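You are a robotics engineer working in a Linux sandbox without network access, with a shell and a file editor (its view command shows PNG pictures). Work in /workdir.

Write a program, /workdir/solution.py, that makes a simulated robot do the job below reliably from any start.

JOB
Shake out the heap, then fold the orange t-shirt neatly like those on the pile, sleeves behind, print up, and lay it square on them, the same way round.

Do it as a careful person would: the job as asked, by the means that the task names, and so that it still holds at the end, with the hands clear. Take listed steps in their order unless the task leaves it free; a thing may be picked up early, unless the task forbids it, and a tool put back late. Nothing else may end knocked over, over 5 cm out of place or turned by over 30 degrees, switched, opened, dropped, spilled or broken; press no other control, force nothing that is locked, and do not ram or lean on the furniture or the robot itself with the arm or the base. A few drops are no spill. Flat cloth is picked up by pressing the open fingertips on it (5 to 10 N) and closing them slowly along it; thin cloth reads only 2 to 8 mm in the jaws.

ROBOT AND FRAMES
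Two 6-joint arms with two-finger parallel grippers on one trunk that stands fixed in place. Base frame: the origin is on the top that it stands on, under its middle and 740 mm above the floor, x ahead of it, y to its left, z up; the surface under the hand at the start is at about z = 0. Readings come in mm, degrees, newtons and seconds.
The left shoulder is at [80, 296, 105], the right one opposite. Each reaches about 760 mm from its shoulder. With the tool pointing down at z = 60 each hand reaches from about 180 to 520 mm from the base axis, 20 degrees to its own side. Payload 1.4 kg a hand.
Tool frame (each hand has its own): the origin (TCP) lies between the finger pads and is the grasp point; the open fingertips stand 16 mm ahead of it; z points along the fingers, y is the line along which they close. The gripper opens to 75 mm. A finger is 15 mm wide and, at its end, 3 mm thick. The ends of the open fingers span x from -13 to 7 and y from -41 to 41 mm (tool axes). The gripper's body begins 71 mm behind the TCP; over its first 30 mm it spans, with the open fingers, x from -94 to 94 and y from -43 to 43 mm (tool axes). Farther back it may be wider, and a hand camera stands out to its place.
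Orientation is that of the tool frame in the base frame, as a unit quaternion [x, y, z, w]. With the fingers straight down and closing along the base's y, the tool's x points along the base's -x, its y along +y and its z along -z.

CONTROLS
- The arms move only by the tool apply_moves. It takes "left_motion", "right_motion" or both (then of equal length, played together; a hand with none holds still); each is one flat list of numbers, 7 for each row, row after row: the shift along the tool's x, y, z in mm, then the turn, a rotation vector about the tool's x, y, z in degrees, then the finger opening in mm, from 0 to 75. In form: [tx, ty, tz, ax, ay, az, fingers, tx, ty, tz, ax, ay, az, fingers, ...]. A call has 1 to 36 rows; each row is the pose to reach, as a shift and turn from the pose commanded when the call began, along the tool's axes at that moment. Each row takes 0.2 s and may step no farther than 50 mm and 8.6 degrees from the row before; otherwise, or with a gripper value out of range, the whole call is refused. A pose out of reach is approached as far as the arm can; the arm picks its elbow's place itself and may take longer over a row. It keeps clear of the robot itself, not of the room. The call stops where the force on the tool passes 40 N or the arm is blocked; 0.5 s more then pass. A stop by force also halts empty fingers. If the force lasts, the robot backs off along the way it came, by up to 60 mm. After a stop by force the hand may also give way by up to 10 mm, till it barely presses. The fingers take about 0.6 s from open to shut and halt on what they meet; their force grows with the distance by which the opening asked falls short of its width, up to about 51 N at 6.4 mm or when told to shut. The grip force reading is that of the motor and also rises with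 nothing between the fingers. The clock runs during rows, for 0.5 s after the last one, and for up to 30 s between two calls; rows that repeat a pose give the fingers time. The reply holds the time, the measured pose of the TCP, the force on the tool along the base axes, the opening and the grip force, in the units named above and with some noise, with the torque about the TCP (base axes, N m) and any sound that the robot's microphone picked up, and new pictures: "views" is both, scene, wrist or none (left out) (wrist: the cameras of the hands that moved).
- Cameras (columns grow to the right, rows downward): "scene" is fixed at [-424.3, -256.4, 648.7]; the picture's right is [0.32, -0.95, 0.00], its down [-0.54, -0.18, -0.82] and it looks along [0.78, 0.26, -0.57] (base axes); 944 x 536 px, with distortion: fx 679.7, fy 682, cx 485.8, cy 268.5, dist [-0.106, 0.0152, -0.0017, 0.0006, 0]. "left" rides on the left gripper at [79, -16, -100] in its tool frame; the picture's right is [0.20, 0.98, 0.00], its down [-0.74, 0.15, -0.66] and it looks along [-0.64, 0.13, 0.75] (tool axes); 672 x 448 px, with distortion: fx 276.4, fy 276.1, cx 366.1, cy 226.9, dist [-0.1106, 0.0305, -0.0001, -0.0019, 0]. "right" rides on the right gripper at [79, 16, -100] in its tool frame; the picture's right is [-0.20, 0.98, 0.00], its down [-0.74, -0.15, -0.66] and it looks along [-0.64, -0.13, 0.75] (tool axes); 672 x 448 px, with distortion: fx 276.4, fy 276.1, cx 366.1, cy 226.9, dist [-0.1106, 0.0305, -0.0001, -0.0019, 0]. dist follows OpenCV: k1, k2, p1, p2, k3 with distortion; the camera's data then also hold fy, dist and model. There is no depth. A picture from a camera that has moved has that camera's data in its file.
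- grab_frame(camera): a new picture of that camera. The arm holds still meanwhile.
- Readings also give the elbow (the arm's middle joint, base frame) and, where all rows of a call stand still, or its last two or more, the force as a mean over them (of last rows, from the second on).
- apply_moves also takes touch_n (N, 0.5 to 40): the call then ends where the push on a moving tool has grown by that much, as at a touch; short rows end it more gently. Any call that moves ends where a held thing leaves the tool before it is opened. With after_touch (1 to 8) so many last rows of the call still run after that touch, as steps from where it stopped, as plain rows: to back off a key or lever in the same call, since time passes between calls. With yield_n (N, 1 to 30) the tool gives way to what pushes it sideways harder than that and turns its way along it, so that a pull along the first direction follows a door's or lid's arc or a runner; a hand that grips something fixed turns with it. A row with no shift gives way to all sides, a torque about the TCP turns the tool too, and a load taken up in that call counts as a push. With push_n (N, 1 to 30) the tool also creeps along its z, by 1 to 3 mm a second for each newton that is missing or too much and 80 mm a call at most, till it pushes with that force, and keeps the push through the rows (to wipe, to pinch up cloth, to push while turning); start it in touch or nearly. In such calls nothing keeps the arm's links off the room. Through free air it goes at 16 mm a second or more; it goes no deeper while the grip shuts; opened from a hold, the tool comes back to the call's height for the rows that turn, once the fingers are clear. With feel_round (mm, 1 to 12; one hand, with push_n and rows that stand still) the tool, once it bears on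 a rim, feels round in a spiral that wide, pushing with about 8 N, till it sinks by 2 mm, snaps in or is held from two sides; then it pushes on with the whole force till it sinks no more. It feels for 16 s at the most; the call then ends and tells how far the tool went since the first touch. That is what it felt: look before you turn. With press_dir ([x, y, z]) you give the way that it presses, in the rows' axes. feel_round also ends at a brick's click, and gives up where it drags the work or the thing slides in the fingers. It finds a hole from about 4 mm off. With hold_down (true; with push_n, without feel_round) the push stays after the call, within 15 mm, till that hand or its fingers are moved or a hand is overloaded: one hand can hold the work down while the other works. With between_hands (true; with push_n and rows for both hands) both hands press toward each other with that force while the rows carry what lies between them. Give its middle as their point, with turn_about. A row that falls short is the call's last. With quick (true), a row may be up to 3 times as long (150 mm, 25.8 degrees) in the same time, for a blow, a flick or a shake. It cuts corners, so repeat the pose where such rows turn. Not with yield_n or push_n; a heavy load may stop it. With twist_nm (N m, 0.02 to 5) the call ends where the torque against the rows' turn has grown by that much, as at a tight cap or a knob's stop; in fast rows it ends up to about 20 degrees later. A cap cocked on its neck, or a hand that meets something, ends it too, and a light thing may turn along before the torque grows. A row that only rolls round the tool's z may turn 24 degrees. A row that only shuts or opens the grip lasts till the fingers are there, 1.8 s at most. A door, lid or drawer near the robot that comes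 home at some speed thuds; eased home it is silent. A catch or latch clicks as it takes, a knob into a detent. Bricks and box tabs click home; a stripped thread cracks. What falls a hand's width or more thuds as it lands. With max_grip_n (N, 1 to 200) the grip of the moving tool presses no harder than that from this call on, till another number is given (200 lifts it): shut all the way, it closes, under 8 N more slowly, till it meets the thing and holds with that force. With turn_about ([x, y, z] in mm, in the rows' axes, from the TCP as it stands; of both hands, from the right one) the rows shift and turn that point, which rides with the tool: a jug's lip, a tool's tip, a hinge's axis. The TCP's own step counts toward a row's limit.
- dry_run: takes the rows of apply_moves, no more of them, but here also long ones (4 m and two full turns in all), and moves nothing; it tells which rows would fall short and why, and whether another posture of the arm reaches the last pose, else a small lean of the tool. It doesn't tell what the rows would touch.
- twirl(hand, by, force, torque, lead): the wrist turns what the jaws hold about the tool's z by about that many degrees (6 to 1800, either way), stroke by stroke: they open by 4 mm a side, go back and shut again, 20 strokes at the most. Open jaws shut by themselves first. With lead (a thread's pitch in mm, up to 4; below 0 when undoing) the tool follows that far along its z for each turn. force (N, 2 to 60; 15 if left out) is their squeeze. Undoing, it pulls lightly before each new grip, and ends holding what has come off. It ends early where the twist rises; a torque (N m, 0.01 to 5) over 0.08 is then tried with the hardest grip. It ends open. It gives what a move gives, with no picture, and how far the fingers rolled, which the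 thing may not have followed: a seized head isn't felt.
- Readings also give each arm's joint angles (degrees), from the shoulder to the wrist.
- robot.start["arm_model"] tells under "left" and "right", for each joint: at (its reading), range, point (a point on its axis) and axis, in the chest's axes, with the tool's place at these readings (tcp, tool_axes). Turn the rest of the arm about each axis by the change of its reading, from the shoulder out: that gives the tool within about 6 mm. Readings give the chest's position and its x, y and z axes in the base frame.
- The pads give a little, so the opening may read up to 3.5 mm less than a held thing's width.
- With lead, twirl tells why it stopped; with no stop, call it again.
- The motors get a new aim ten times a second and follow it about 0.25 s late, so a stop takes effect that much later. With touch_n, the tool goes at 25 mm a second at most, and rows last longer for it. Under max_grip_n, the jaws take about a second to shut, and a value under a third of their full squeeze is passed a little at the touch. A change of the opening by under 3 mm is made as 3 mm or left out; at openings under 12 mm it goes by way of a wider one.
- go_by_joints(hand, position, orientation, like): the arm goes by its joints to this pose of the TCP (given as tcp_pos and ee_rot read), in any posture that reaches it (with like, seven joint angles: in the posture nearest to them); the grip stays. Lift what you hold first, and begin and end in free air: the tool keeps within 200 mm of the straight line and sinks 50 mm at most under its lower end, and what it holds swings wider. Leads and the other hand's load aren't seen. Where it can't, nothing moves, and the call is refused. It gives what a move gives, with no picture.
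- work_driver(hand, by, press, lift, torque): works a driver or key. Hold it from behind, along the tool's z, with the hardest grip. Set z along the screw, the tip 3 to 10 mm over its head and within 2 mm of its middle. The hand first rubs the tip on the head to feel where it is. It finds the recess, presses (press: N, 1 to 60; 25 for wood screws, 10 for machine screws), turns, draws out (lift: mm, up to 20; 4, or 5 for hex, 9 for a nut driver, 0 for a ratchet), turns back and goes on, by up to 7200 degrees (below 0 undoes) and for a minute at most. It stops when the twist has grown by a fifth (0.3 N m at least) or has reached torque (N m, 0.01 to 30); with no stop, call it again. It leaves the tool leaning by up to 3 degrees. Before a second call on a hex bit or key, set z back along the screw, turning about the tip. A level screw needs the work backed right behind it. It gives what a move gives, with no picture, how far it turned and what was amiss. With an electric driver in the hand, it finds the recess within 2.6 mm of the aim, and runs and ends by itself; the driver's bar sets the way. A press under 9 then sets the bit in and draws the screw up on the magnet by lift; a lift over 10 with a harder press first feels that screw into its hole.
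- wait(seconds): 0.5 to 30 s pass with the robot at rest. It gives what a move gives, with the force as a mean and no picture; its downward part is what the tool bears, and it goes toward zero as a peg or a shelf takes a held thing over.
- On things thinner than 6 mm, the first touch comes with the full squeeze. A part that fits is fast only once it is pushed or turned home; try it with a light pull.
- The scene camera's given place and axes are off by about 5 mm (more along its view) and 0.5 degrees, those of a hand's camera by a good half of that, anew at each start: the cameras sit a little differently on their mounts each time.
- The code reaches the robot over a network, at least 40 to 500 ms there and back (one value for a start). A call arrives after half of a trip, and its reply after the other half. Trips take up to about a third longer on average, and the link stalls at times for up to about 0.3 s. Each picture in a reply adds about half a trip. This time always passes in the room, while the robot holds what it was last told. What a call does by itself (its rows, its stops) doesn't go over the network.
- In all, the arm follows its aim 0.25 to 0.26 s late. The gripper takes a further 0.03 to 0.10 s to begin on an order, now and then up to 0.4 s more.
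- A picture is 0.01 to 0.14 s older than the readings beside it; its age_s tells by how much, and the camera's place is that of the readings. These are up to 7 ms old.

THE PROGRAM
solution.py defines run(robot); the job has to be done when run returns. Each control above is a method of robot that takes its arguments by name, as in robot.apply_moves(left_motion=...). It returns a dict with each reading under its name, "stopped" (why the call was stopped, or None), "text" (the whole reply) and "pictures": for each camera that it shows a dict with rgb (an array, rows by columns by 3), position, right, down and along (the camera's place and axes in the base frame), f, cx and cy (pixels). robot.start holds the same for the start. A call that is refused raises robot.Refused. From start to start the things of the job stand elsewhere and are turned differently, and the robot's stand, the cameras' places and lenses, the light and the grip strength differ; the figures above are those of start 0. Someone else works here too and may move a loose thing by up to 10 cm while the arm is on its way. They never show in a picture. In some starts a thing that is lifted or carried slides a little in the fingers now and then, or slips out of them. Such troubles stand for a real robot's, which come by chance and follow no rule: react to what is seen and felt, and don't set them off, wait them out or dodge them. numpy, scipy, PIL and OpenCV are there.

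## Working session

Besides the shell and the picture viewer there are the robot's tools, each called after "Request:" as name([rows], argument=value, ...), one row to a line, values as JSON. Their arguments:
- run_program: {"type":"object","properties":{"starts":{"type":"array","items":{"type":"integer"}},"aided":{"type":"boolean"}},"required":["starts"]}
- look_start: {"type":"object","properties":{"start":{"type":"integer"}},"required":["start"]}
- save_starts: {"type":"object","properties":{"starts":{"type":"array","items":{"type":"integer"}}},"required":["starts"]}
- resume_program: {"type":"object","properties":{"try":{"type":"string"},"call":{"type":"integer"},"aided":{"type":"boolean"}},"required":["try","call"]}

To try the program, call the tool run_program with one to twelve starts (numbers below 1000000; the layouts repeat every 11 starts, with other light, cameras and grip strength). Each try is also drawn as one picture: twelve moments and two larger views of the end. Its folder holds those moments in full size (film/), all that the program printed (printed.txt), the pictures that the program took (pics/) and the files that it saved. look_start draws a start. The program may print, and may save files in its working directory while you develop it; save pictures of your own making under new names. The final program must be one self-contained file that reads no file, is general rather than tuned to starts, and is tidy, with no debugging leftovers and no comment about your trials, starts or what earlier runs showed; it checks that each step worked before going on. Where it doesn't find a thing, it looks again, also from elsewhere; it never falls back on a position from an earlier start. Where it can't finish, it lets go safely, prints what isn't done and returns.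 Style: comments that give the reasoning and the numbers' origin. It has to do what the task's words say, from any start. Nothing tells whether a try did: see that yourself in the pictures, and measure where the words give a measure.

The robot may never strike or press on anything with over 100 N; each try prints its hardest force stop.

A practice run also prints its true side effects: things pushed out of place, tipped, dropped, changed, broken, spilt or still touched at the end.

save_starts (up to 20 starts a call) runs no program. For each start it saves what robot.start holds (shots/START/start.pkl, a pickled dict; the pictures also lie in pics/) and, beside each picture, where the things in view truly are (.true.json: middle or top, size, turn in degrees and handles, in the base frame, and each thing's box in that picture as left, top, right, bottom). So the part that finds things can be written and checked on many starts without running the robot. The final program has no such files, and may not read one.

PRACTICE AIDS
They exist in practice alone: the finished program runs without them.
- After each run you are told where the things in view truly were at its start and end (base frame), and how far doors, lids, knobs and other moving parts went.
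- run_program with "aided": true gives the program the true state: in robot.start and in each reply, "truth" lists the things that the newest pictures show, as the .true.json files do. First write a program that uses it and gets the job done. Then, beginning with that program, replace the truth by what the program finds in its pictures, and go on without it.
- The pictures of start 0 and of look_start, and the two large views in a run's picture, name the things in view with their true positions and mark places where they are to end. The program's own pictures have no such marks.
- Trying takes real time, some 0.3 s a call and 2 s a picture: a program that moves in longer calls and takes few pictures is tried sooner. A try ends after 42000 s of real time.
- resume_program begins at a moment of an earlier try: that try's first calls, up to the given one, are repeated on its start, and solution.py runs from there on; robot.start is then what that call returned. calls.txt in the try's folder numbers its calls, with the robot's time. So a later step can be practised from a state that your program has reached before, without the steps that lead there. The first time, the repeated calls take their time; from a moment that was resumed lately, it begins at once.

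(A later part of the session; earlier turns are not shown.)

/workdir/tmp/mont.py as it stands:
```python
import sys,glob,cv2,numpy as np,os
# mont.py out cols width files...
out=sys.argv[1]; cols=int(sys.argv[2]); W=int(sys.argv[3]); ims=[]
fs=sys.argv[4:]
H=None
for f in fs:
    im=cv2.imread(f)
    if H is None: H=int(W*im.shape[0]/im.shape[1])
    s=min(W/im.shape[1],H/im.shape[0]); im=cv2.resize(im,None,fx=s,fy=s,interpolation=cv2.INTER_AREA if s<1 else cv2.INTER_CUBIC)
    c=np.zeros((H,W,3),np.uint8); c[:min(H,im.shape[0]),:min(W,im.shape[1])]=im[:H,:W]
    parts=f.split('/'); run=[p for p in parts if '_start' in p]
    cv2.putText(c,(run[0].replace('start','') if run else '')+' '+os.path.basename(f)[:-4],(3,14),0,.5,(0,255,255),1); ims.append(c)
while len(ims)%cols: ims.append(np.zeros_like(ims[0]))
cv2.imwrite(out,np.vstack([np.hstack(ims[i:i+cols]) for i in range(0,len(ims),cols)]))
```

```bash
cd /workdir; nproc; ls runs | tail -30; sed -n 1,140p runs/029_start26/log.txt | cut -c1-190
```

```text
2
022_start5
023_start5
024_start5
025_start5
026_start5
027_start5
028_start0
028_start1
028_start10
028_start12
028_start2
028_start3
028_start4
028_start5
028_start6
028_start7
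028_start8
028_start9
029_start22
029_start23
029_start24
029_start25
029_start26
029_start27
029_start28
029_start29
029_start30
029_start31
029_start32
029_start4
#1 go_by 0 rows t=0.8 wall=2 
#2 go_by 0 rows t=1.7 wall=3 
#3 apply 14 rows t=5.3 wall=9  | l [306. 242. 210.] F[-1. -0. -1.] o75.0 g0 | r [ 305. -241.  209.] F[1. 0. 0.] o75.0 g0
#4   truth {'top_z': 56.0, 'own_corners': [[125.0, -14.0, 2.0], [87.0, -98.0, 10.0], [107.0, -179.0, 15.0], [254.0, -30.0, 1.0]], 'lies_open': 0.24, 'neck': [153.0, -201.0, 7.0]}
#5   truth {'top_z': 56.0, 'own_corners': [[125.0, -14.0, 2.0], [87.0, -98.0, 10.0], [107.0, -179.0, 15.0], [254.0, -30.0, 1.0]], 'lies_open': 0.24, 'neck': [153.0, -201.0, 7.0]}
#6 apply 20 rows t=10.6 wall=20  | l [348. 292. 204.] F[ 1. -1.  0.] o75.0 g0 | r [ 349. -292.  204.] F[-1.  0. -0.] o75.0 g0
#7   truth {'top_z': 56.0, 'own_corners': [[125.0, -14.0, 2.0], [87.0, -98.0, 10.0], [107.0, -179.0, 15.0], [254.0, -30.0, 1.0]], 'lies_open': 0.24, 'neck': [153.0, -201.0, 7.0]}
#8   truth {'top_z': 56.0, 'own_corners': [[125.0, -14.0, 2.0], [87.0, -98.0, 10.0], [107.0, -179.0, 15.0], [254.0, -30.0, 1.0]], 'lies_open': 0.24, 'neck': [153.0, -201.0, 7.0]}
#9 apply 11 rows t=13.9 wall=27  | l [260. 128. 315.] F[ 0.  0. -0.] o75.0 g0 | r [ 261. -130.  313.] F[-1. -0. -0.] o75.0 g0
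#10   truth {'top_z': 56.0, 'own_corners': [[125.0, -14.0, 2.0], [87.0, -98.0, 10.0], [107.0, -179.0, 15.0], [254.0, -30.0, 1.0]], 'lies_open': 0.24, 'neck': [153.0, -201.0, 7.0]}
#11   truth {'top_z': 56.0, 'own_corners': [[125.0, -14.0, 2.0], [87.0, -98.0, 10.0], [107.0, -179.0, 15.0], [254.0, -30.0, 1.0]], 'lies_open': 0.24, 'neck': [153.0, -201.0, 7.0]}
#12   truth {'top_z': 56.0, 'own_corners': [[125.0, -14.0, 2.0], [87.0, -98.0, 10.0], [107.0, -179.0, 15.0], [254.0, -30.0, 1.0]], 'lies_open': 0.24, 'neck': [153.0, -201.0, 7.0]}
calib 445.0 466.0 -736.0 {'left': np.float64(0.00022500652644976102), 'right': np.float64(0.010886140611443764)} ['left', 'right']
#13 apply 14 rows t=25.0 wall=66  | l [232. 304. 242.] F[0. 0. 1.] o75.0 g0 | r [ 171. -447.  226.] F[ 0. -0.  1.] o75.0 g0
#14 wait 0 rows t=26.2 wall=68 
#15   truth {'top_z': 56.0, 'own_corners': [[125.0, -14.0, 2.0], [87.0, -98.0, 10.0], [107.0, -179.0, 15.0], [254.0, -30.0, 1.0]], 'lies_open': 0.24, 'neck': [153.0, -201.0, 7.0]}
#16 apply 3 rows t=27.9 wall=73  | l [232. 304. 242.] F[-0.  1.  1.] o75.0 g0 | r [ 181. -498.  238.] F[ 0. -0.  0.] o75.0 g0
#17 wait 0 rows t=29.0 wall=75 
#18   truth {'top_z': 56.0, 'own_corners': [[125.0, -14.0, 2.0], [87.0, -98.0, 10.0], [107.0, -179.0, 15.0], [254.0, -30.0, 1.0]], 'lies_open': 0.24, 'neck': [153.0, -201.0, 7.0]}
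pile [ 206.8 -505.6] 20 [183.3 168.3] 0.95 [('orange', [168.0, -92.0], 0), ('blue', [214.0, -496.0], 21.0), ('grey', [221.0, -496.0], 18.0)]
  view 1 pile call 18 area 29200 unseen 0
#19 apply 15 rows t=33.6 wall=84  | l [261. 129. 315.] F[-0. -1. -2.] o75.0 g0 | r [ 260. -128.  316.] F[-0. -1. -1.] o75.0 g0
#20 wait 0 rows t=34.8 wall=86 
#21   truth {'top_z': 56.0, 'own_corners': [[125.0, -14.0, 2.0], [87.0, -98.0, 10.0], [107.0, -179.0, 15.0], [254.0, -30.0, 1.0]], 'lies_open': 0.24, 'neck': [153.0, -201.0, 7.0]}
#22   truth {'top_z': 56.0, 'own_corners': [[125.0, -14.0, 2.0], [87.0, -98.0, 10.0], [107.0, -179.0, 15.0], [254.0, -30.0, 1.0]], 'lies_open': 0.24, 'neck': [153.0, -201.0, 7.0]}
  after None hem 5.5 W 245 area 29624 ends 254 False
  view 2 take call 22 area 29624 unseen 0
#23 apply 23 rows t=42.7 wall=102  | l [231. 304. 240.] F[-0. -1.  0.] o39.1 g0 | r [ 150. -182.  108.] F[0. 0. 1.] o40.9 g0
#24 apply 5 rows t=44.9 wall=140  | r [ 148. -181.   30.] F[-1.  3. 13.] o37.9 g1
level {'right': np.float64(13.57368895019505)}
#25 apply 8 rows t=47.2 wall=232  | r [ 147. -184.   33.] F[-0.  1.  6.] o3.4 g58
#26 apply 18 rows t=51.5 wall=423  | r [246. -14. 510.] F[ 0. -1. -5.] o3.3 g58
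#27 apply 6 rows t=54.1 wall=542  | r [246. -12. 513.] F[ 1. -1. -2.] o3.3 g58
#28 apply 20 rows t=58.8 wall=668  | r [ 261. -209.   38.] F[2. 3. 1.] o3.1 g58
#29 apply 5 rows t=60.6 wall=704  | r [ 256. -212.  106.] F[ 2.  0. -1.] o29.8 g0
#30 apply 20 rows t=65.4 wall=719  | l [260. 129. 315.] F[-1. -1. -2.] o73.2 g0 | r [ 259. -127.  314.] F[ 2. -1.  1.] o74.8 g0
#31 wait 0 rows t=66.6 wall=722 
#32   truth {'top_z': 59.0, 'own_corners': [[202.0, -29.0, 2.0], [261.0, -111.0, 5.0], [219.0, -205.0, 12.0], [258.0, -11.0, 1.0]], 'lies_open': 0.29, 'neck': [259.0, -216.0, 13.0]}
#33   truth {'top_z': 59.0, 'own_corners': [[202.0, -29.0, 2.0], [261.0, -111.0, 5.0], [219.0, -205.0, 12.0], [258.0, -11.0, 1.0]], 'lies_open': 0.29, 'neck': [259.0, -216.0, 13.0]}
  after trail hem 6.4 W 232 area 33852 ends 269 False
  view 3 take call 33 area 33852 unseen 0
#34 apply 27 rows t=74.3 wall=739  | l [231. 304. 241.] F[-0. -1.  0.] o39.1 g0 | r [265. -16. 109.] F[-1. -2. -0.] o39.1 g0
#35 apply 5 rows t=76.0 wall=756  | r [264. -15.  22.] F[-0.  1.  6.] o39.3 g0
level {'right': np.float64(4.315582863937575)}
#36 apply 8 rows t=78.3 wall=807  | r [264. -18.  23.] F[-1.  0.  3.] o4.2 g20
#37 apply 21 rows t=83.3 wall=896  | r [246. -12. 507.] F[-1.  1. -1.] o4.0 g20
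#38 apply 6 rows t=85.9 wall=933  | r [247. -10. 510.] F[ 0.  1. -2.] o4.0 g20
#39 apply 20 rows t=90.6 wall=1016  | r [ 259. -207.   40.] F[1. 1. 1.] o4.0 g20
#40 apply 5 rows t=92.3 wall=1048  | r [ 256. -211.  106.] F[ 1. -0. -0.] o30.0 g0
#41 apply 20 rows t=97.0 wall=1063  | l [259. 128. 314.] F[ 1.  0. -1.] o73.2 g0 | r [ 259. -128.  313.] F[-0.  0. -1.] o75.0 g0
#42 wait 0 rows t=98.2 wall=1066 
#43   truth {'top_z': 52.0, 'own_corners': [[285.0, -233.0, 4.0], [252.0, 36.0, 45.0], [221.0, 70.0, 1.0], [252.0, -252.0, 13.0]], 'lies_open': 0.3, 'neck': [275.0, -37.0, 4.0]}
#44   truth {'top_z': 52.0, 'own_corners': [[285.0, -233.0, 4.0], [252.0, 36.0, 45.0], [221.0, 70.0, 1.0], [252.0, -252.0, 13.0]], 'lies_open': 0.3, 'neck': [275.0, -37.0, 4.0]}
  after trail hem 7.0 W 237 area 36028 ends 397 False
  view 4 spread call 44 area 36028 unseen 0
#45 apply 26 rows t=105.8 wall=1082  | l [227.  91.  74.] F[0. 1. 0.] o39.4 g0 | r [ 247. -276.   78.] F[0. 1. 0.] o41.2 g0
#46 apply 4 rows t=107.4 wall=1104  | l [227.  91.  21.] F[-0.  0. 10.] o39.4 g0 | r [ 249. -275.   17.] F[-0.  1.  6.] o41.2 g1
level {'left': np.float64(7.1960564577968285), 'right': np.float64(-1.2729634310439213)}
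#47 apply 8 rows t=109.7 wall=1174  | l [229.  92.  21.] F[ 0. -1.  5.] o4.2 g58 | r [ 248. -276.   17.] F[-2.  0.  8.] o2.5 g18
#48 apply 10 rows t=112.4 wall=1256  | l [284. 173. 371.] F[-1.  0. -3.] o4.0 g58 | r [ 279. -179.  383.] F[ 0. -1. -2.] o2.5 g18
#49 apply 2 rows t=114.8 wall=1367 stopped in row 2 (left hand): the force on the tool changed by as much as was asked; the commanded pose now lies on the row's line, as far along as the too
#50 apply 1 rows t=115.8 wall=1421  | l [284. 196. 376.] F[ 0. -0. -0.] o4.0 g58 | r [ 279. -197.  383.] F[ 1.  1. -1.] o2.5 g17
span 378.08560976397484
#51 apply 22 rows t=121.0 wall=1702  | l [182. 198.  30.] F[-0. -1.  2.] o3.9 g58 | r [ 174. -193.   32.] F[-0.  1.  1.] o2.5 g17
#52 apply 5 rows t=122.7 wall=1773  | l [176. 202.  96.] F[-0.  1. -2.] o29.8 g0 | r [ 170. -199.   98.] F[-0. -2. -2.] o30.0 g0
#53 apply 27 rows t=129.1 wall=1788  | l [265. 134. 316.] F[-1. -1. -0.] o74.8 g0 | r [ 260. -134.  313.] F[ 0. -0.  0.] o75.0 g0
#54 wait 0 rows t=130.2 wall=1791 
#55   truth {'top_z': 42.0, 'own_corners': [[361.0, -103.0, 2.0], [336.0, 182.0, 11.0], [167.0, 203.0, 1.0], [182.0, -149.0, 1.0]], 'lies_open': 0.54, 'neck': [230.0, 59.0, 6.0]}
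#56   truth {'top_z': 42.0, 'own_corners': [[361.0, -103.0, 2.0], [336.0, 182.0, 11.0], [167.0, 203.0, 1.0], [182.0, -149.0, 1.0]], 'lies_open': 0.54, 'neck': [230.0, 59.0, 6.0]}
#57 go_by 0 rows t=131.6 wall=1797 
#58 go_by 0 rows t=132.5 wall=1799 
  notch 4 gap 283 [32.6 32.4]
  after spread hem 2.6 W 286 area 66552 ends 408 True
  view 5 hem call 58 area 66552 unseen 0
#59 apply 24 rows t=139.2 wall=1815  | l [335. 161.  73.] F[ 2. -0.  1.] o35.9 g0 | r [346. -88.  77.] F[-2. -2. -1.] o36.0 g0
#60 apply 4 rows t=140.7 wall=1846  | l [335. 162.  18.] F[-1.  0. 10.] o36.0 g1 | r [347. -86.  21.] F[1. 1. 9.] o36.0 g0
level {'left': np.float64(5.644328303719208), 'right': np.float64(3.1359181991359044)}
#61 apply 8 rows t=143.0 wall=1935  | l [334. 162.  18.] F[-0.  0.  5.] o2.9 g15 | r [346. -87.  21.] F[-2. -1.  4.] o3.8 g17
#62 apply 11 rows t=145.9 wall=2039  | l [275. 118. 399.] F[ 2. -1.  2.] o2.7 g14 | r [ 271. -118.  408.] F[ 0. -1. -2.] o3.6 g17
#63 apply 1 rows t=147.8 wall=2084  | l [272. 142. 401.] F[-1. -3. -2.] o2.7 g14 | r [ 268. -142.  408.] F[-0.  2. -1.] o3.6 g17
#64 apply 1 rows t=148.7 wall=2103  | l [273. 136. 401.] F[-0. -0. -1.] o2.7 g14 | r [ 269. -138.  410.] F[0. 1. 3.] o3.6 g17
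span 264.64250203518
#65 apply 4 rows t=150.2 wall=2143  | l [274. 138. 402.] F[ 0. -2.  2.] o2.7 g13 | r [ 270. -138.  412.] F[0. 1. 0.] o3.6 g17
#66 apply 34 rows t=158.0 wall=2345  | l [383. 128.  24.] F[-1. -1.  0.] o2.5 g14 | r [ 380. -130.   30.] F[-2. -0. -0.] o3.4 g16
#67 apply 5 rows t=159.7 wall=2392  | l [382. 133.  88.] F[-1.  0. -0.] o29.5 g0 | r [ 379. -135.   94.] F[-1. -0. -1.] o29.7 g0
#68 apply 25 rows t=165.5 wall=2422  | l [260. 128. 314.] F[1. 0. 1.] o74.5 g0 | r [ 261. -128.  316.] F[1. 0. 0.] o74.7 g0
#69 wait 0 rows t=166.6 wall=2424 
#70   truth {'top_z': 36.0, 'own_corners': [[406.0, -136.0, 2.0], [407.0, 152.0, 11.0], [182.0, 129.0, 1.0], [206.0, -164.0, 1.0]], 'lies_open': 0.74, 'neck': [110.0, 10.0, 15.0]}
#71   truth {'top_z': 36.0, 'own_corners': [[406.0, -136.0, 2.0], [407.0, 152.0, 11.0], [182.0, 129.0, 1.0], [206.0, -164.0, 1.0]], 'lies_open': 0.74, 'neck': [110.0, 10.0, 15.0]}
  flat: yoke 2.6 print 3720 up True length 319
  notch 4 gap 286 [29.6 27.8]
  after lengthwise hem 2.1 W 294 area 90912 ends 407 True
  view 6 side93 call 71 area 90912 unseen 0
cost 36.84487559484302
#72 apply 36 rows t=175.7 wall=2448  | l [383. 101.  70.] F[-0. -1.  1.] o33.6 g0 | r [129. 103.  80.] F[0. 1. 1.] o34.0 g0
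#73 apply 4 rows t=177.2 wall=2472  | l [388.  96.  17.] F[-1.  1.  5.] o33.6 g0 | r [130. 105.  25.] F[1. 1. 8.] o34.0 g0
level {'right': np.float64(6.989582790701178), 'left': np.float64(9.809256539454836)}
#74 apply 8 rows t=179.6 wall=2547  | l [390.  96.  18.] F[0. 0. 1.] o3.3 g19 | r [129. 106.  26.] F[2. 0. 4.] o2.2 g24
#75 apply 16 rows t=183.6 wall=2651  | l [253. 123. 347.] F[-0.  1. -3.] o3.1 g18 | r [ 251. -127.  353.] F[ 0.  1. -2.] o2.2 g24
#76 apply 2 rows t=186.9 wall=2722 stopped in row 2 (right hand): the force on the tool changed by as much as was asked; the commanded pose now lies on the row's line, as far along as the to
#77 apply 1 rows t=187.8 wall=2741  | l [250. 165. 347.] F[ 0.  0. -2.] o3.1 g18 | r [ 251. -172.  356.] F[ 1.  0. -2.] o2.2 g24
span 329.51227395472534
#78 apply 4 rows t=189.3 wall=2770  | l [251. 165. 348.] F[ 0. -1. -2.] o3.1 g18 | r [ 250. -176.  356.] F[-0.  0. -0.] o2.2 g23
#79 apply 30 rows t=191.9 wall=2817  | l [109. 148. 325.] F[ 1. -2.  2.] o3.0 g17 | r [ 118. -194.  339.] F[-1.  2.  0.] o2.2 g24 right hand out of reach, approached as far as the arm can
#80 go_by 0 rows t=192.8 wall=2832 
#81 go_by 0 rows t=193.8 wall=2848 
#82 apply 18 rows t=198.3 wall=2923  | l [376. 127.  24.] F[ 1. -1.  2.] o2.9 g17 | r [ 380. -179.   32.] F[-2. -2.  2.] o2.2 g24
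#83 apply 5 rows t=200.0 wall=2959  | l [374. 130.  86.] F[ 0.  0. -2.] o29.8 g0 | r [ 379. -182.   93.] F[-3. -3. -1.] o30.1 g0
#84 apply 36 rows t=208.6 wall=2974  | l [278. 127. 284.] F[ 0.  1. -1.] o70.8 g0 | r [ 265. -126.  274.] F[ 0. -0. -0.] o68.1 g0
#85 apply 3 rows t=210.4 wall=2978  | l [261. 128. 314.] F[-1. -1. -1.] o74.8 g0 | r [ 259. -128.  314.] F[1. 0. 1.] o75.0 g0
#86 wait 0 rows t=211.5 wall=2981 
#87   truth {'top_z': 34.0, 'own_corners': [[232.0, 162.0, 4.0], [338.0, 145.0, 11.0], [265.0, -149.0, 7.0], [154.0, -91.0, 1.0]], 'lies_open': 0.63, 'neck': [304.0, -210.0, 3.0]}
#88   truth {'top_z': 34.0, 'own_corners': [[232.0, 162.0, 4.0], [338.0, 145.0, 11.0], [265.0, -149.0, 7.0], [154.0, -91.0, 1.0]], 'lies_open': 0.63, 'neck': [304.0, -210.0, 3.0]}
strip half 82 length 374 misfit 1.7 head -89 out 2 print 0 [187. 238. 264. 205. 202. 191.] [ 395.1 -222.6]
  view 7 strip call 88 area 75836 unseen 0
cost 2.6579006581810227 sleeve tip 263.3088756015827 width 163.9760354070355
  view 8 fold1 call 88 area 75836 unseen 0
#89 apply 23 rows t=218.8 wall=2998  | l [212. 141.  75.] F[-0. -0.  0.] o31.8 g0 | r [143. -92.  79.] F[0. 0. 0.] o28.9 g0
#90 apply 4 rows t=220.8 wall=3028  | l [214. 140.  18.] F[-1.  0. 10.] o28.6 g0 | r [143. -91.  23.] F[0. 0. 7.] o28.9 g0
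level {'left': np.float64(5.60568879695429), 'right': np.float64(4.99926752722784)}
#91 apply 8 rows t=223.1 wall=3089  | l [219. 140.  19.] F[-0. -0.  6.] o3.0 g58 | r [146. -90.  23.] F[ 1. -0.  7.] o3.9 g58
travel {'left': np.float64(27.980187732484524), 'right': np.float64(144.6754311376315)}
#92 apply 17 rows t=227.3 wall=3194  | l [250. 142.  28.] F[ 1. -2.  1.] o2.7 g58 | r [292. -89.  37.] F[-2. -2.  1.] o3.8 g58
#93 apply 5 rows t=229.1 wall=3230  | l [256. 142.  87.] F[-2.  0.  1.] o28.3 g0 | r [302. -90.  92.] F[-2. -2. -1.] o27.9 g0
#94 apply 30 rows t=235.8 wall=3247  | l [260. 128. 314.] F[ 0. -1. -0.] o75.0 g0 | r [ 260. -128.  316.] F[-0.  1. -0.] o74.8 g0
#95 wait 0 rows t=237.2 wall=3250 
#96   truth {'top_z': 41.0, 'own_corners': [[218.0, 164.0, 9.0], [332.0, 144.0, 8.0], [265.0, -148.0, 6.0], [277.0, -86.0, 26.0]], 'lies_open': 0.53, 'neck': [304.0, -209.0, 2.0]}
#97   truth {'top_z': 41.0, 'own_corners': [[218.0, 164.0, 9.0], [332.0, 144.0, 8.0], [265.0, -148.0, 6.0], [277.0, -86.0, 26.0]], 'lies_open': 0.53, 'neck': [304.0, -209.0, 2.0]}
strip half 84 length 373 misfit 1.7 head -89 out 3 print 0 [168. 170. 166. 173. 183. 180.] [ 394.9 -221. ]
  view 9 strip call 97 area 63164 unseen 0
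  plan [558, 403, 77, 61, 62, 64, 172]
  plan [189, 95, 90, 107, 108, 73, 120]
  half (15, 35) 189
  view 10 half call 97 area 63164 unseen 0
#98 apply 36 rows t=247.0 wall=3275  | l [ 180. -190.   89.] F[0. 1. 1.] o37.9 g0 | r [ 364. -260.  167.] F[1. 1. 1.] o37.9 g0
#99 apply 3 rows t=248.3 wall=3278  | l [ 180. -190.   89.] F[-0.  1. -1.] o37.9 g0 | r [ 421. -196.   96.] F[1. 0. 0.] o37.9 g0
#100 apply 5 rows t=250.1 wall=3283  | l [ 226. -193.   70.] F[-1.  0.  0.] o37.9 g0 | r [ 378. -197.   74.] F[-0.  0. -1.] o37.9 g0
#101 apply 4 rows t=251.6 wall=3300  | l [ 228. -193.   23.] F[-2.  4.  5.] o37.8 g0 | r [ 385. -197.   20.] F[-2. -1.  6.] o37.9 g0
level {'left': np.float64(16.46745659788293), 'right': np.float64(7.3194027247001365)}
#102 apply 10 rows t=254.5 wall=3372  | l [ 232. -184.   22.] F[-0. -2.  1.] o0.0 g40 | r [ 382. -182.   22.] F[ 2. -0.  3.] o2.5 g59
```

```bash
cd /workdir/runs; for s in 22 23 24 25 26 27 28 29 30 31 32 4; do echo "== $s"; grep -E "^(strip|packet|REDO|TROUBLE|MISS|STACK|SLID|span)|  view|flat:" 029_start$s/log.txt | sed -E 's/^  view [0-9]+ ([a-z0-9]+) .*/\1/; s/^span ([0-9]+).*/(\1)/; s/^strip half ([0-9]+).*/[h\1]/; s/^  flat: yoke ([0-9.]+) print ([0-9]+) up (.).*/{\1 \2 \3}/; s/^(TROUBLE|REDO).*Trouble: /\1:/' | head -70 | tr '\n' ' '; echo; grep -c "out of reach" 029_start$s/log.txt; done
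```

```text
== 22
pile take take spread (382) spread (432) hem (262) {2.4 0 F} side128 (306) {2.1 3128 T} side91 (322) [h66] strip REDO:the shirt does not lie smooth on its front take take spread (383) hem (279) 
1
== 23
pile take pile pile pile SLID [284.7 393.7   5. ] goal [295. 400.  -2.] take take spread (415) spread (378) {4.5 0 F} hem (255) {1.9 0 F} side128 MISSED {1.4 0 F} side128 (331) spread (326) spread (288) {1.7 3612 T} side91 (351) [h81] strip REDO:the hem's near corner is tucked under 
1
== 24
pile take take spread (427) hem (272) spread (423) hem (246) {3.4 0 F} side128 (286) {1.7 3636 T} side91 (313) [h69] strip REDO:the hem's near corner is tucked under take 
2
== 25
pile take spread (391) spread (392) spread (407) spread (403) spread (323) {2.1 3048 F} hem (235) {3.4 0 F} side128 MISSED take take spread (397) hem (280) 
0
== 26
pile take take spread (378) hem (264) {2.6 3720 T} side93 (329) [h82] strip fold1 [h84] strip half MISSED [h84] strip half MISSED [h85] strip half MISSED REDO:the fingers keep missing the cloth take spread (431) hem (277) {3.6 3012 T} side93 (344) [h123] strip REDO:the shirt does not lie smooth on its front {3.1 0 F} 
1
== 27
pile take take spread (431) {2.9 2880 F} hem (268) {1.5 4076 T} side90 (324) [h64] strip REDO:the shirt does not lie smooth on its front {7.0 0 F} take spread (413) spread (427) hem (264) {2.2 3692 T} side90 (329) [h67] strip fold1 [h72] strip half MISSED [h68] strip half MISSED [h59] strip REDO:the shirt does not lie smooth on its front 
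2
== 28
pile take take spread (422) hem (276) spread (405) spread (324) spread (427) take spread (427) spread (325) spread (433) 
0
== 29
pile take take spread (355) spread (435) hem (263) {4.5 0 F} hem (277) {4.2 0 F} spread (286) spread (303) {1.7 0 F} side128 TROUBLE:the hands can't get at the cloth there {1.5 0 F} side128 TROUBLE:the hands can't get at the cloth there {1.4 0 F} side128 TROUBLE:the hands can't get at the cloth there {1.4 0 F} side128 TROUBLE:the hands can't get at the cloth there {1.5 0 F} side128 TROUBLE:the hands can't get at the cloth there {1.4 0 F} side128 TROUBLE:the hands can't get at the cloth there {1.5 0 F} side128 TROUBLE:the hands can't get at the cloth there {1.5 0 F} side128 TROUBLE:the hands can't get at the cloth there {1.5 0 F} side128 TROUBLE:the hands can't get at the cloth there {1.5 0 F} side128 TROUBLE:the hands can't get at the cloth there {1.4 0 F} side128 TROUBLE:the hands can't get at the cloth there {1.4 0 F} side128 TROUBLE:the hands can't get at the cloth there {1.4 0 F} side128 TROUBLE:the hands can't get at the cloth there {1.4 0 F} side128 TROUBLE:the hands can't get at the cloth there {1.6 0 F} side128 TROUBLE:the hands can't get at the cloth there {1.4 0 F} side128 TROUBLE:the hands can't get at the cloth there {1.4 0 F} side128 TROUBLE:the hands can't get at the cloth there {1.5 0 F} side128 
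0
== 30
pile take spread (397) spread (368) hem (284) spread (285) spread (386) hem (278) hem (270) spread (267) {2.6 0 F} side128 (340) {2.4 120 F} 
0
== 31
pile take spread (431) spread (428) hem (245) {1.6 0 F} side128 (342) {2.2 2096 T} side91 (342) [h77] strip fold1 [h82] strip half MISSED [h87] strip half MISSED [h81] strip half MISSED REDO:the fingers keep missing the cloth take spread (392) spread (321) {4.5 144 F} 
0
== 32
pile take take spread (399) spread (176) spread (431) spread (433) hem (262) {1.6 4152 T} side92 (327) [h75] strip fold1 [h79] strip half MISSED [h73] strip half MISSED [h64] strip REDO:the shirt does not lie smooth on its front take spread (398) 
0
== 4
pile take take spread (430) spread (320) {3.8 0 F} hem (263) {2.3 3428 T} side96 (322) [h109] strip REDO:the shirt does not lie smooth on its front take spread (437) spread (408) hem (265) {2.1 0 F} side128 MISSED {2.2 0 F} 
1
```

```bash
cd /workdir/runs; grep -H "out of reach" 029_start*/log.txt | sed 's/approached as far.*//' | cut -c1-200; ls 022_start5 024_start5 026_start5 | head -80
```

```text
029_start22/log.txt:#106 apply 30 rows t=248.7 wall=3545  | l [ 89. 152. 324.] F[-0. -2.  0.] o3.5 g51 | r [ 114. -193.  330.] F[-0.  2. -3.] o3.4 g40 right hand out of reach, 
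029_start23/log.txt:#159 apply 32 rows t=443.2 wall=4198  | l [131. 201. 366.] F[ 0. -2. -2.] o2.2 g21 | r [ 113. -145.  348.] F[1. 0. 1.] o2.2 g50 left hand out of reach, 
029_start24/log.txt:#104 apply 30 rows t=269.9 wall=3963  | l [ 98. 125. 359.] F[-0. -3. -0.] o2.4 g52 | r [  95. -175.  382.] F[-0.  3.  1.] o2.4 g35 right hand out of reach, 
029_start24/log.txt:#120 apply 33 rows t=311.5 wall=4566  | l [109. 148. 324.] F[ 0. -2.  1.] o2.8 g52 | r [ 100. -184.  349.] F[0. 3. 0.] o3.6 g16 right hand out of reach, 
029_start26/log.txt:#79 apply 30 rows t=191.9 wall=2817  | l [109. 148. 325.] F[ 1. -2.  2.] o3.0 g17 | r [ 118. -194.  339.] F[-1.  2.  0.] o2.2 g24 right hand out of reach, 
029_start27/log.txt:#77 apply 30 rows t=182.7 wall=2800  | l [113. 146. 325.] F[ 1. -1.  1.] o2.7 g58 | r [ 116. -192.  340.] F[1. 1. 1.] o3.8 g18 right hand out of reach, 
029_start27/log.txt:#149 apply 29 rows t=356.1 wall=4993  | l [114. 150. 325.] F[-1. -3. -2.] o2.7 g28 | r [ 118. -197.  340.] F[-1.  1.  1.] o2.9 g48 right hand out of reach, 
029_start4/log.txt:#121 apply 29 rows t=290.9 wall=3101  | l [106. 146. 334.] F[ 0. -1.  0.] o3.5 g22 | r [ 121. -194.  340.] F[1. 2. 1.] o2.3 g18 right hand out of reach, 
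022_start5:
calls.txt
film
film.png
h03_down_l.jpg
h03_down_r.jpg
h03_down_s.jpg
h03_mid_l.jpg
h03_mid_r.jpg
h03_mid_s.jpg
h04_packet_s.jpg
log.txt
pics
printed.txt
solution.py
v01.pkl
v01_side98.jpg
v02.pkl
v02_fold1.jpg
v03.pkl
v03_strip.jpg
v04.pkl
v04_packet.jpg

024_start5:
calls.txt
film
film.png
h01_down_l.jpg
h01_down_r.jpg
h01_down_s.jpg
h01_mid_l.jpg
h01_mid_r.jpg
h01_mid_s.jpg
h02_packet_s.jpg
h04_packet_s.jpg
log.txt
pics
printed.txt
solution.py
v01.pkl
v01_strip.jpg
v02.pkl
v02_packet.jpg
v03.pkl
v03_tow.jpg
v04.pkl
v04_packet.jpg
v05.pkl
v05_pile.jpg

026_start5:
calls.txt
film
film.png
h02_packet_s.jpg
h03_down_r.jpg
h03_down_s.jpg
h03_lift_r.jpg
h03_lift_s.jpg
h03_over_r.jpg
h03_over_s.jpg
h03_touch_r.jpg
h03_touch_s.jpg
h04_end_s.jpg
log.txt
pics
printed.txt
solution.py
v01.pkl
v01_pile.jpg
v02.pkl
v02_packet.jpg
v03.pkl
v03_carry.jpg
v04.pkl
v04_end.jpg
```

```bash
cd /workdir/runs; for s in 31 32 26 22 27 4 23 24; do ls 029_start$s/*side9*.jpg 029_start$s/*strip.jpg | tr '\n' ' '; echo; done; sed -n 79p 029_start26/calls.txt | cut -c1-600; grep -n "^strip" 029_start*/log.txt | cut -c1-160; grep -n "^strip" 022_start5/log.txt
```

```text
029_start31/v07_side91.jpg 029_start31/v08_strip.jpg 029_start31/v10_strip.jpg 029_start31/v12_strip.jpg 029_start31/v14_strip.jpg 
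029_start32/v09_side92.jpg 029_start32/v10_strip.jpg 029_start32/v12_strip.jpg 029_start32/v14_strip.jpg 029_start32/v16_strip.jpg 
029_start26/v06_side93.jpg 029_start26/v07_strip.jpg 029_start26/v09_strip.jpg 029_start26/v11_strip.jpg 029_start26/v13_strip.jpg 029_start26/v18_side93.jpg 029_start26/v19_strip.jpg 
029_start22/v08_side91.jpg 029_start22/v09_strip.jpg 
029_start27/v06_side90.jpg 029_start27/v07_strip.jpg 029_start27/v12_side90.jpg 029_start27/v13_strip.jpg 029_start27/v15_strip.jpg 029_start27/v17_strip.jpg 029_start27/v19_strip.jpg 
029_start4/v07_side96.jpg 029_start4/v08_strip.jpg 
029_start23/v15_side91.jpg 029_start23/v16_strip.jpg 
029_start24/v09_side91.jpg 029_start24/v10_strip.jpg 
79 191.9 s apply_moves
029_start22/log.txt:152:strip half 66 length 379 misfit 2.7 head -93 out 7 print 0 [205. 216. 208. 209. 210. 207.] [ 387.3 -241.4]
029_start23/log.txt:279:strip half 81 length 392 misfit 1.9 head 91 out 2 print 0 [213. 240. 266. 205. 194. 179.] [392.4 232.5]
029_start24/log.txt:171:strip half 69 length 375 misfit 2.5 head -90 out 5 print 0 [190. 209. 215. 203. 196. 181.] [ 401.4 -225.4]
029_start26/log.txt:114:strip half 82 length 374 misfit 1.7 head -89 out 2 print 0 [187. 238. 264. 205. 202. 191.] [ 395.1 -222.6]
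029_start26/log.txt:129:strip half 84 length 373 misfit 1.7 head -89 out 3 print 0 [168. 170. 166. 173. 183. 180.] [ 394.9 -221. ]
029_start26/log.txt:148:strip half 84 length 366 misfit 2.3 head -88 out 3 print 0 [178. 182. 179. 187. 194. 189.] [ 401.5 -212. ]
029_start26/log.txt:169:strip half 85 length 365 misfit 2.2 head -87 out 3 print 0 [179. 186. 182. 189. 196. 193.] [ 405.9 -208.6]
029_start26/log.txt:260:strip half 123 length 357 misfit 2.8 head -93 out 4 print 0 [230. 254. 274. 259. 276. 285.] [ 396.8 -236.2]
029_start27/log.txt:112:strip half 64 length 379 misfit 3.9 head -91 out 1 print 0 [179. 236. 247. 204. 209. 200.] [ 388.7 -231.1]
029_start27/log.txt:212:strip half 67 length 381 misfit 2.8 head -89 out 1 print 0 [191. 242. 233. 196. 196. 193.] [ 401.7 -226.6]
029_start27/log.txt:227:strip half 72 length 374 misfit 3.5 head -88 out 3 print 0 [156. 163. 158. 160. 165. 167.] [ 405.6 -223.1]
029_start27/log.txt:258:strip half 68 length 371 misfit 3.7 head -87 out 3 print 0 [155. 167. 161. 163. 167. 168.] [ 415.8 -220. ]
029_start27/log.txt:289:strip half 59 length 369 misfit 3.7 head -86 out 3 print 0 [154. 167. 159. 165. 169. 170.] [ 419.  -215.6]
029_start31/log.txt:136:strip half 77 length 390 misfit 3.0 head -91 out 2 print 0 [194. 227. 249. 208. 213. 213.] [ 393.3 -232.9]
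029_start31/log.txt:151:strip half 82 length 387 misfit 3.1 head -90 out 2 print 0 [176. 168. 164. 166. 164. 156.] [ 395.6 -228. ]
029_start31/log.txt:174:strip half 87 length 378 misfit 3.7 head -88 out 1 print 0 [172. 170. 167. 169. 165. 159.] [ 406.2 -218.4]
029_start31/log.txt:206:strip half 81 length 373 misfit 4.0 head -87 out 3 print 0 [177. 169. 168. 171. 167. 157.] [ 411.7 -212. ]
029_start32/log.txt:166:strip half 75 length 385 misfit 2.6 head -91 out 9 print 0 [187. 241. 258. 210. 202. 202.] [ 396.2 -240.1]
029_start32/log.txt:181:strip half 79 length 385 misfit 2.7 head -90 out 3 print 0 [163. 163. 164. 162. 160. 155.] [ 400.4 -236.5]
029_start32/log.txt:201:strip half 73 length 384 misfit 3.6 head -89 out 4 print 0 [162. 163. 165. 164. 163. 160.] [ 408.4 -236. ]
029_start32/log.txt:226:strip half 64 length 380 misfit 3.6 head -90 out 4 print 0 [161. 163. 163. 164. 164. 161.] [ 406.6 -235.4]
029_start4/log.txt:166:strip half 109 length 377 misfit 2.0 head -88 out 5 print 0 [203. 250. 280. 226. 219. 208.] [ 418.2 -212. ]
24:strip half 90 length 386 misfit 3.1 head -91 [244. 263. 276. 231. 237. 236.] [ 391.3 -203.2]
37:strip half 93 length 383 misfit 3.3 head -90 [174. 176. 172. 172. 170. 166.] [ 389.5 -198.4]
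```

```bash
cd /workdir/runs; python3 ../tmp/mont.py ../tmp/m1.jpg 3 620 029_start31/v07_side91.jpg 029_start31/v08_strip.jpg 029_start31/v10_strip.jpg 029_start32/v09_side92.jpg 029_start32/v10_strip.jpg 029_start32/v12_strip.jpg 022_start5/v01_side98.jpg 022_start5/v02_fold1.jpg 022_start5/v03_strip.jpg
```

```text
(no output)
```

View /workdir/tmp/m1.jpg

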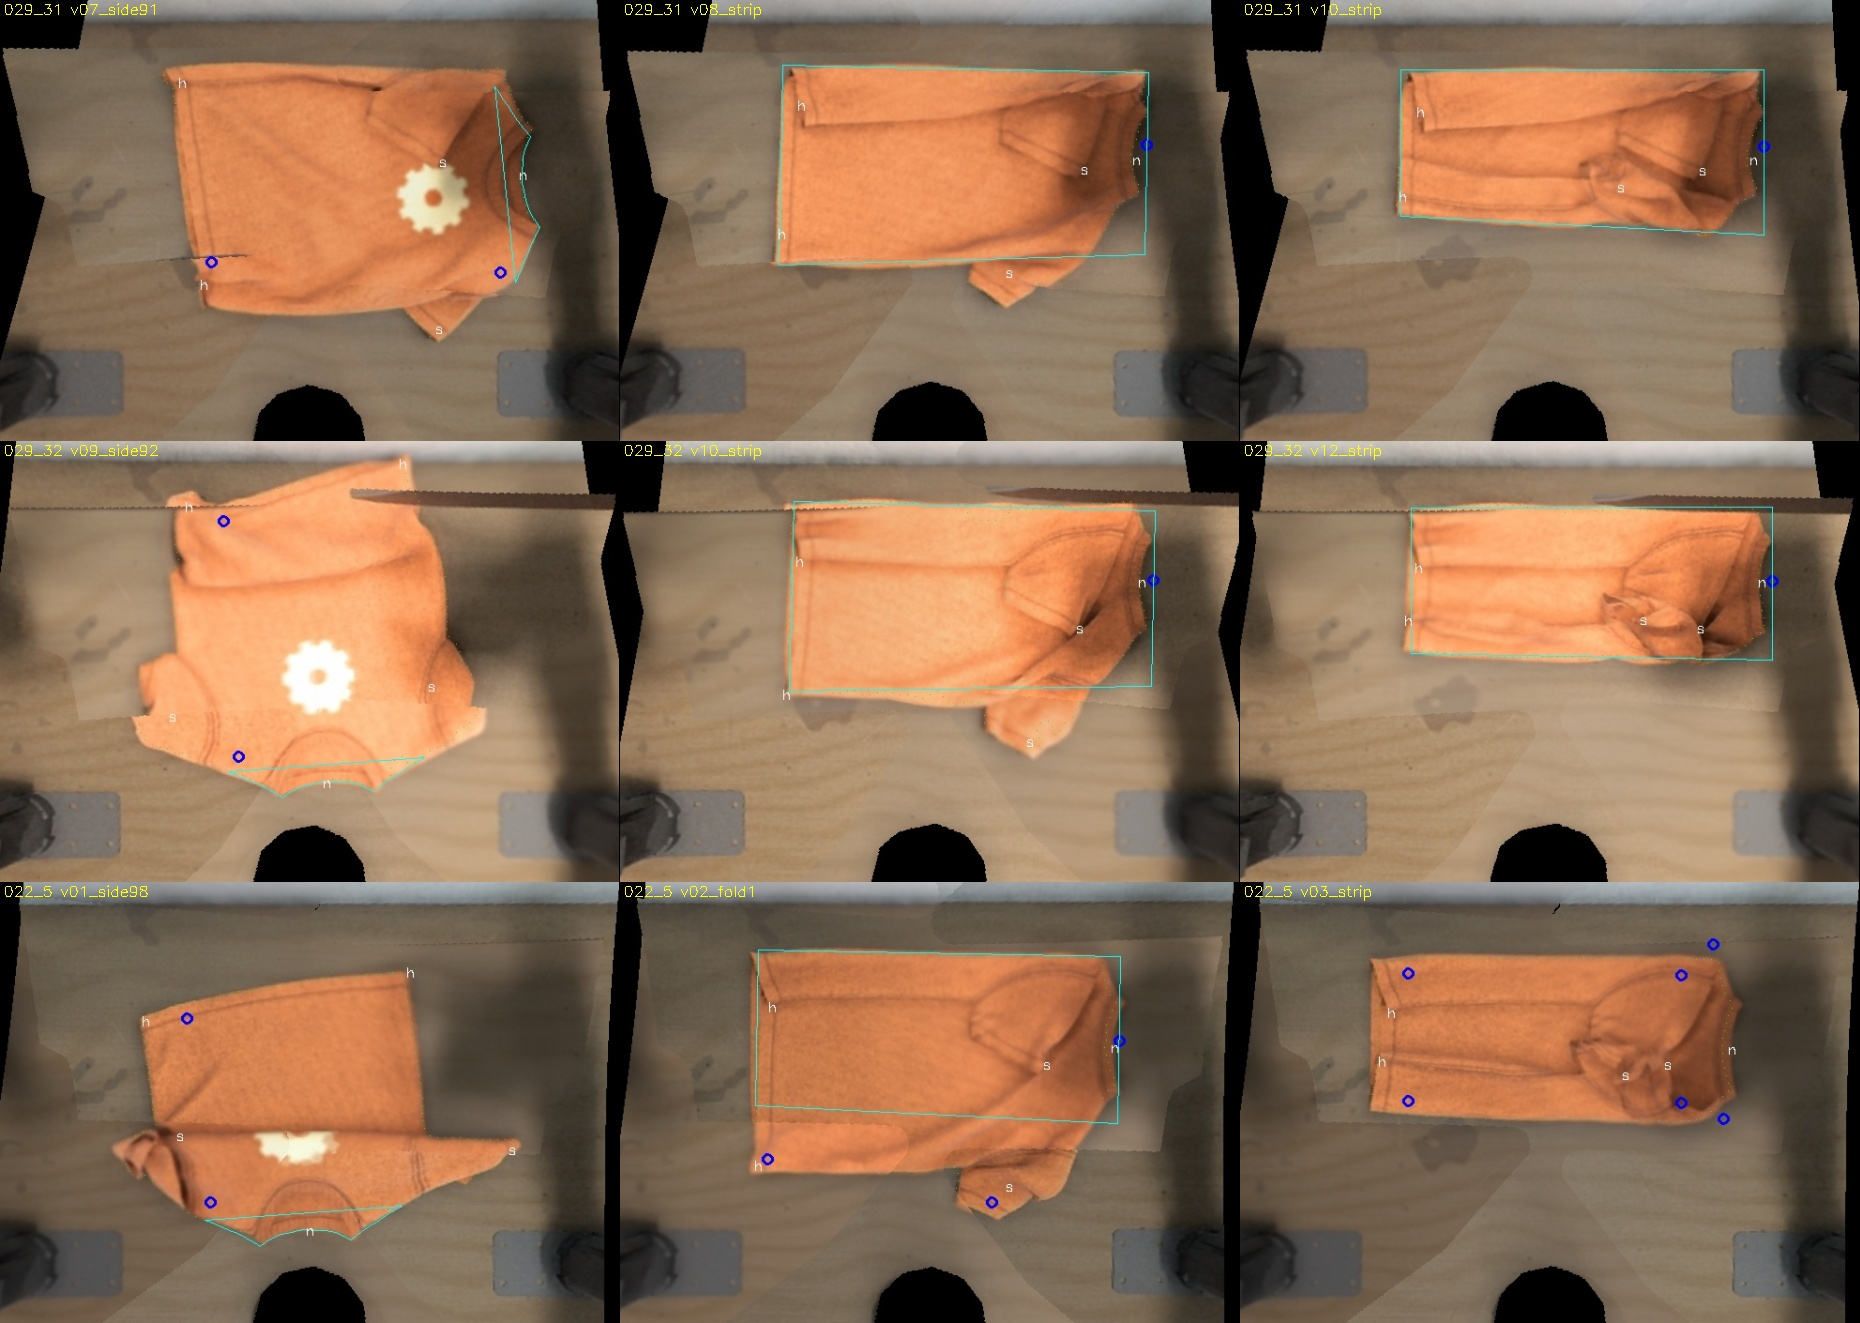

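```bash
cd /workdir/runs; ls 029_start{23,25,29,4,30,22,24}/*side128.jpg | head -30 | tr '\n' ' '; python3 ../tmp/mont.py ../tmp/m1.jpg 3 620 029_start26/v18_side93.jpg 029_start26/v19_strip.jpg 029_start4/v07_side96.jpg 029_start4/v08_strip.jpg $(ls 029_start23/*side128.jpg | head -1) $(ls 029_start25/*side128.jpg | head -1) $(ls 029_start29/*side128.jpg | head -1) $(ls 029_start4/*side128.jpg | head -1) $(ls 029_start30/*side128.jpg | head -1)
```

```text
029_start22/v07_side128.jpg 029_start23/v11_side128.jpg 029_start23/v12_side128.jpg 029_start24/v08_side128.jpg 029_start25/v09_side128.jpg 029_start29/v10_side128.jpg 029_start29/v11_side128.jpg 029_start29/v12_side128.jpg 029_start29/v13_side128.jpg 029_start29/v14_side128.jpg 029_start29/v15_side128.jpg 029_start29/v16_side128.jpg 029_start29/v17_side128.jpg 029_start29/v18_side128.jpg 029_start29/v19_side128.jpg 029_start29/v20_side128.jpg 029_start29/v21_side128.jpg 029_start29/v22_side128.jpg 029_start29/v23_side128.jpg 029_start29/v24_side128.jpg 029_start29/v25_side128.jpg 029_start29/v26_side128.jpg 029_start29/v27_side128.jpg 029_start29/v28_side128.jpg 029_start29/v29_side128.jpg 029_start29/v30_side128.jpg 029_start29/v31_side128.jpg 029_start29/v32_side128.jpg 029_start29/v33_side128.jpg 029_start29/v34_side128.jpg 
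```

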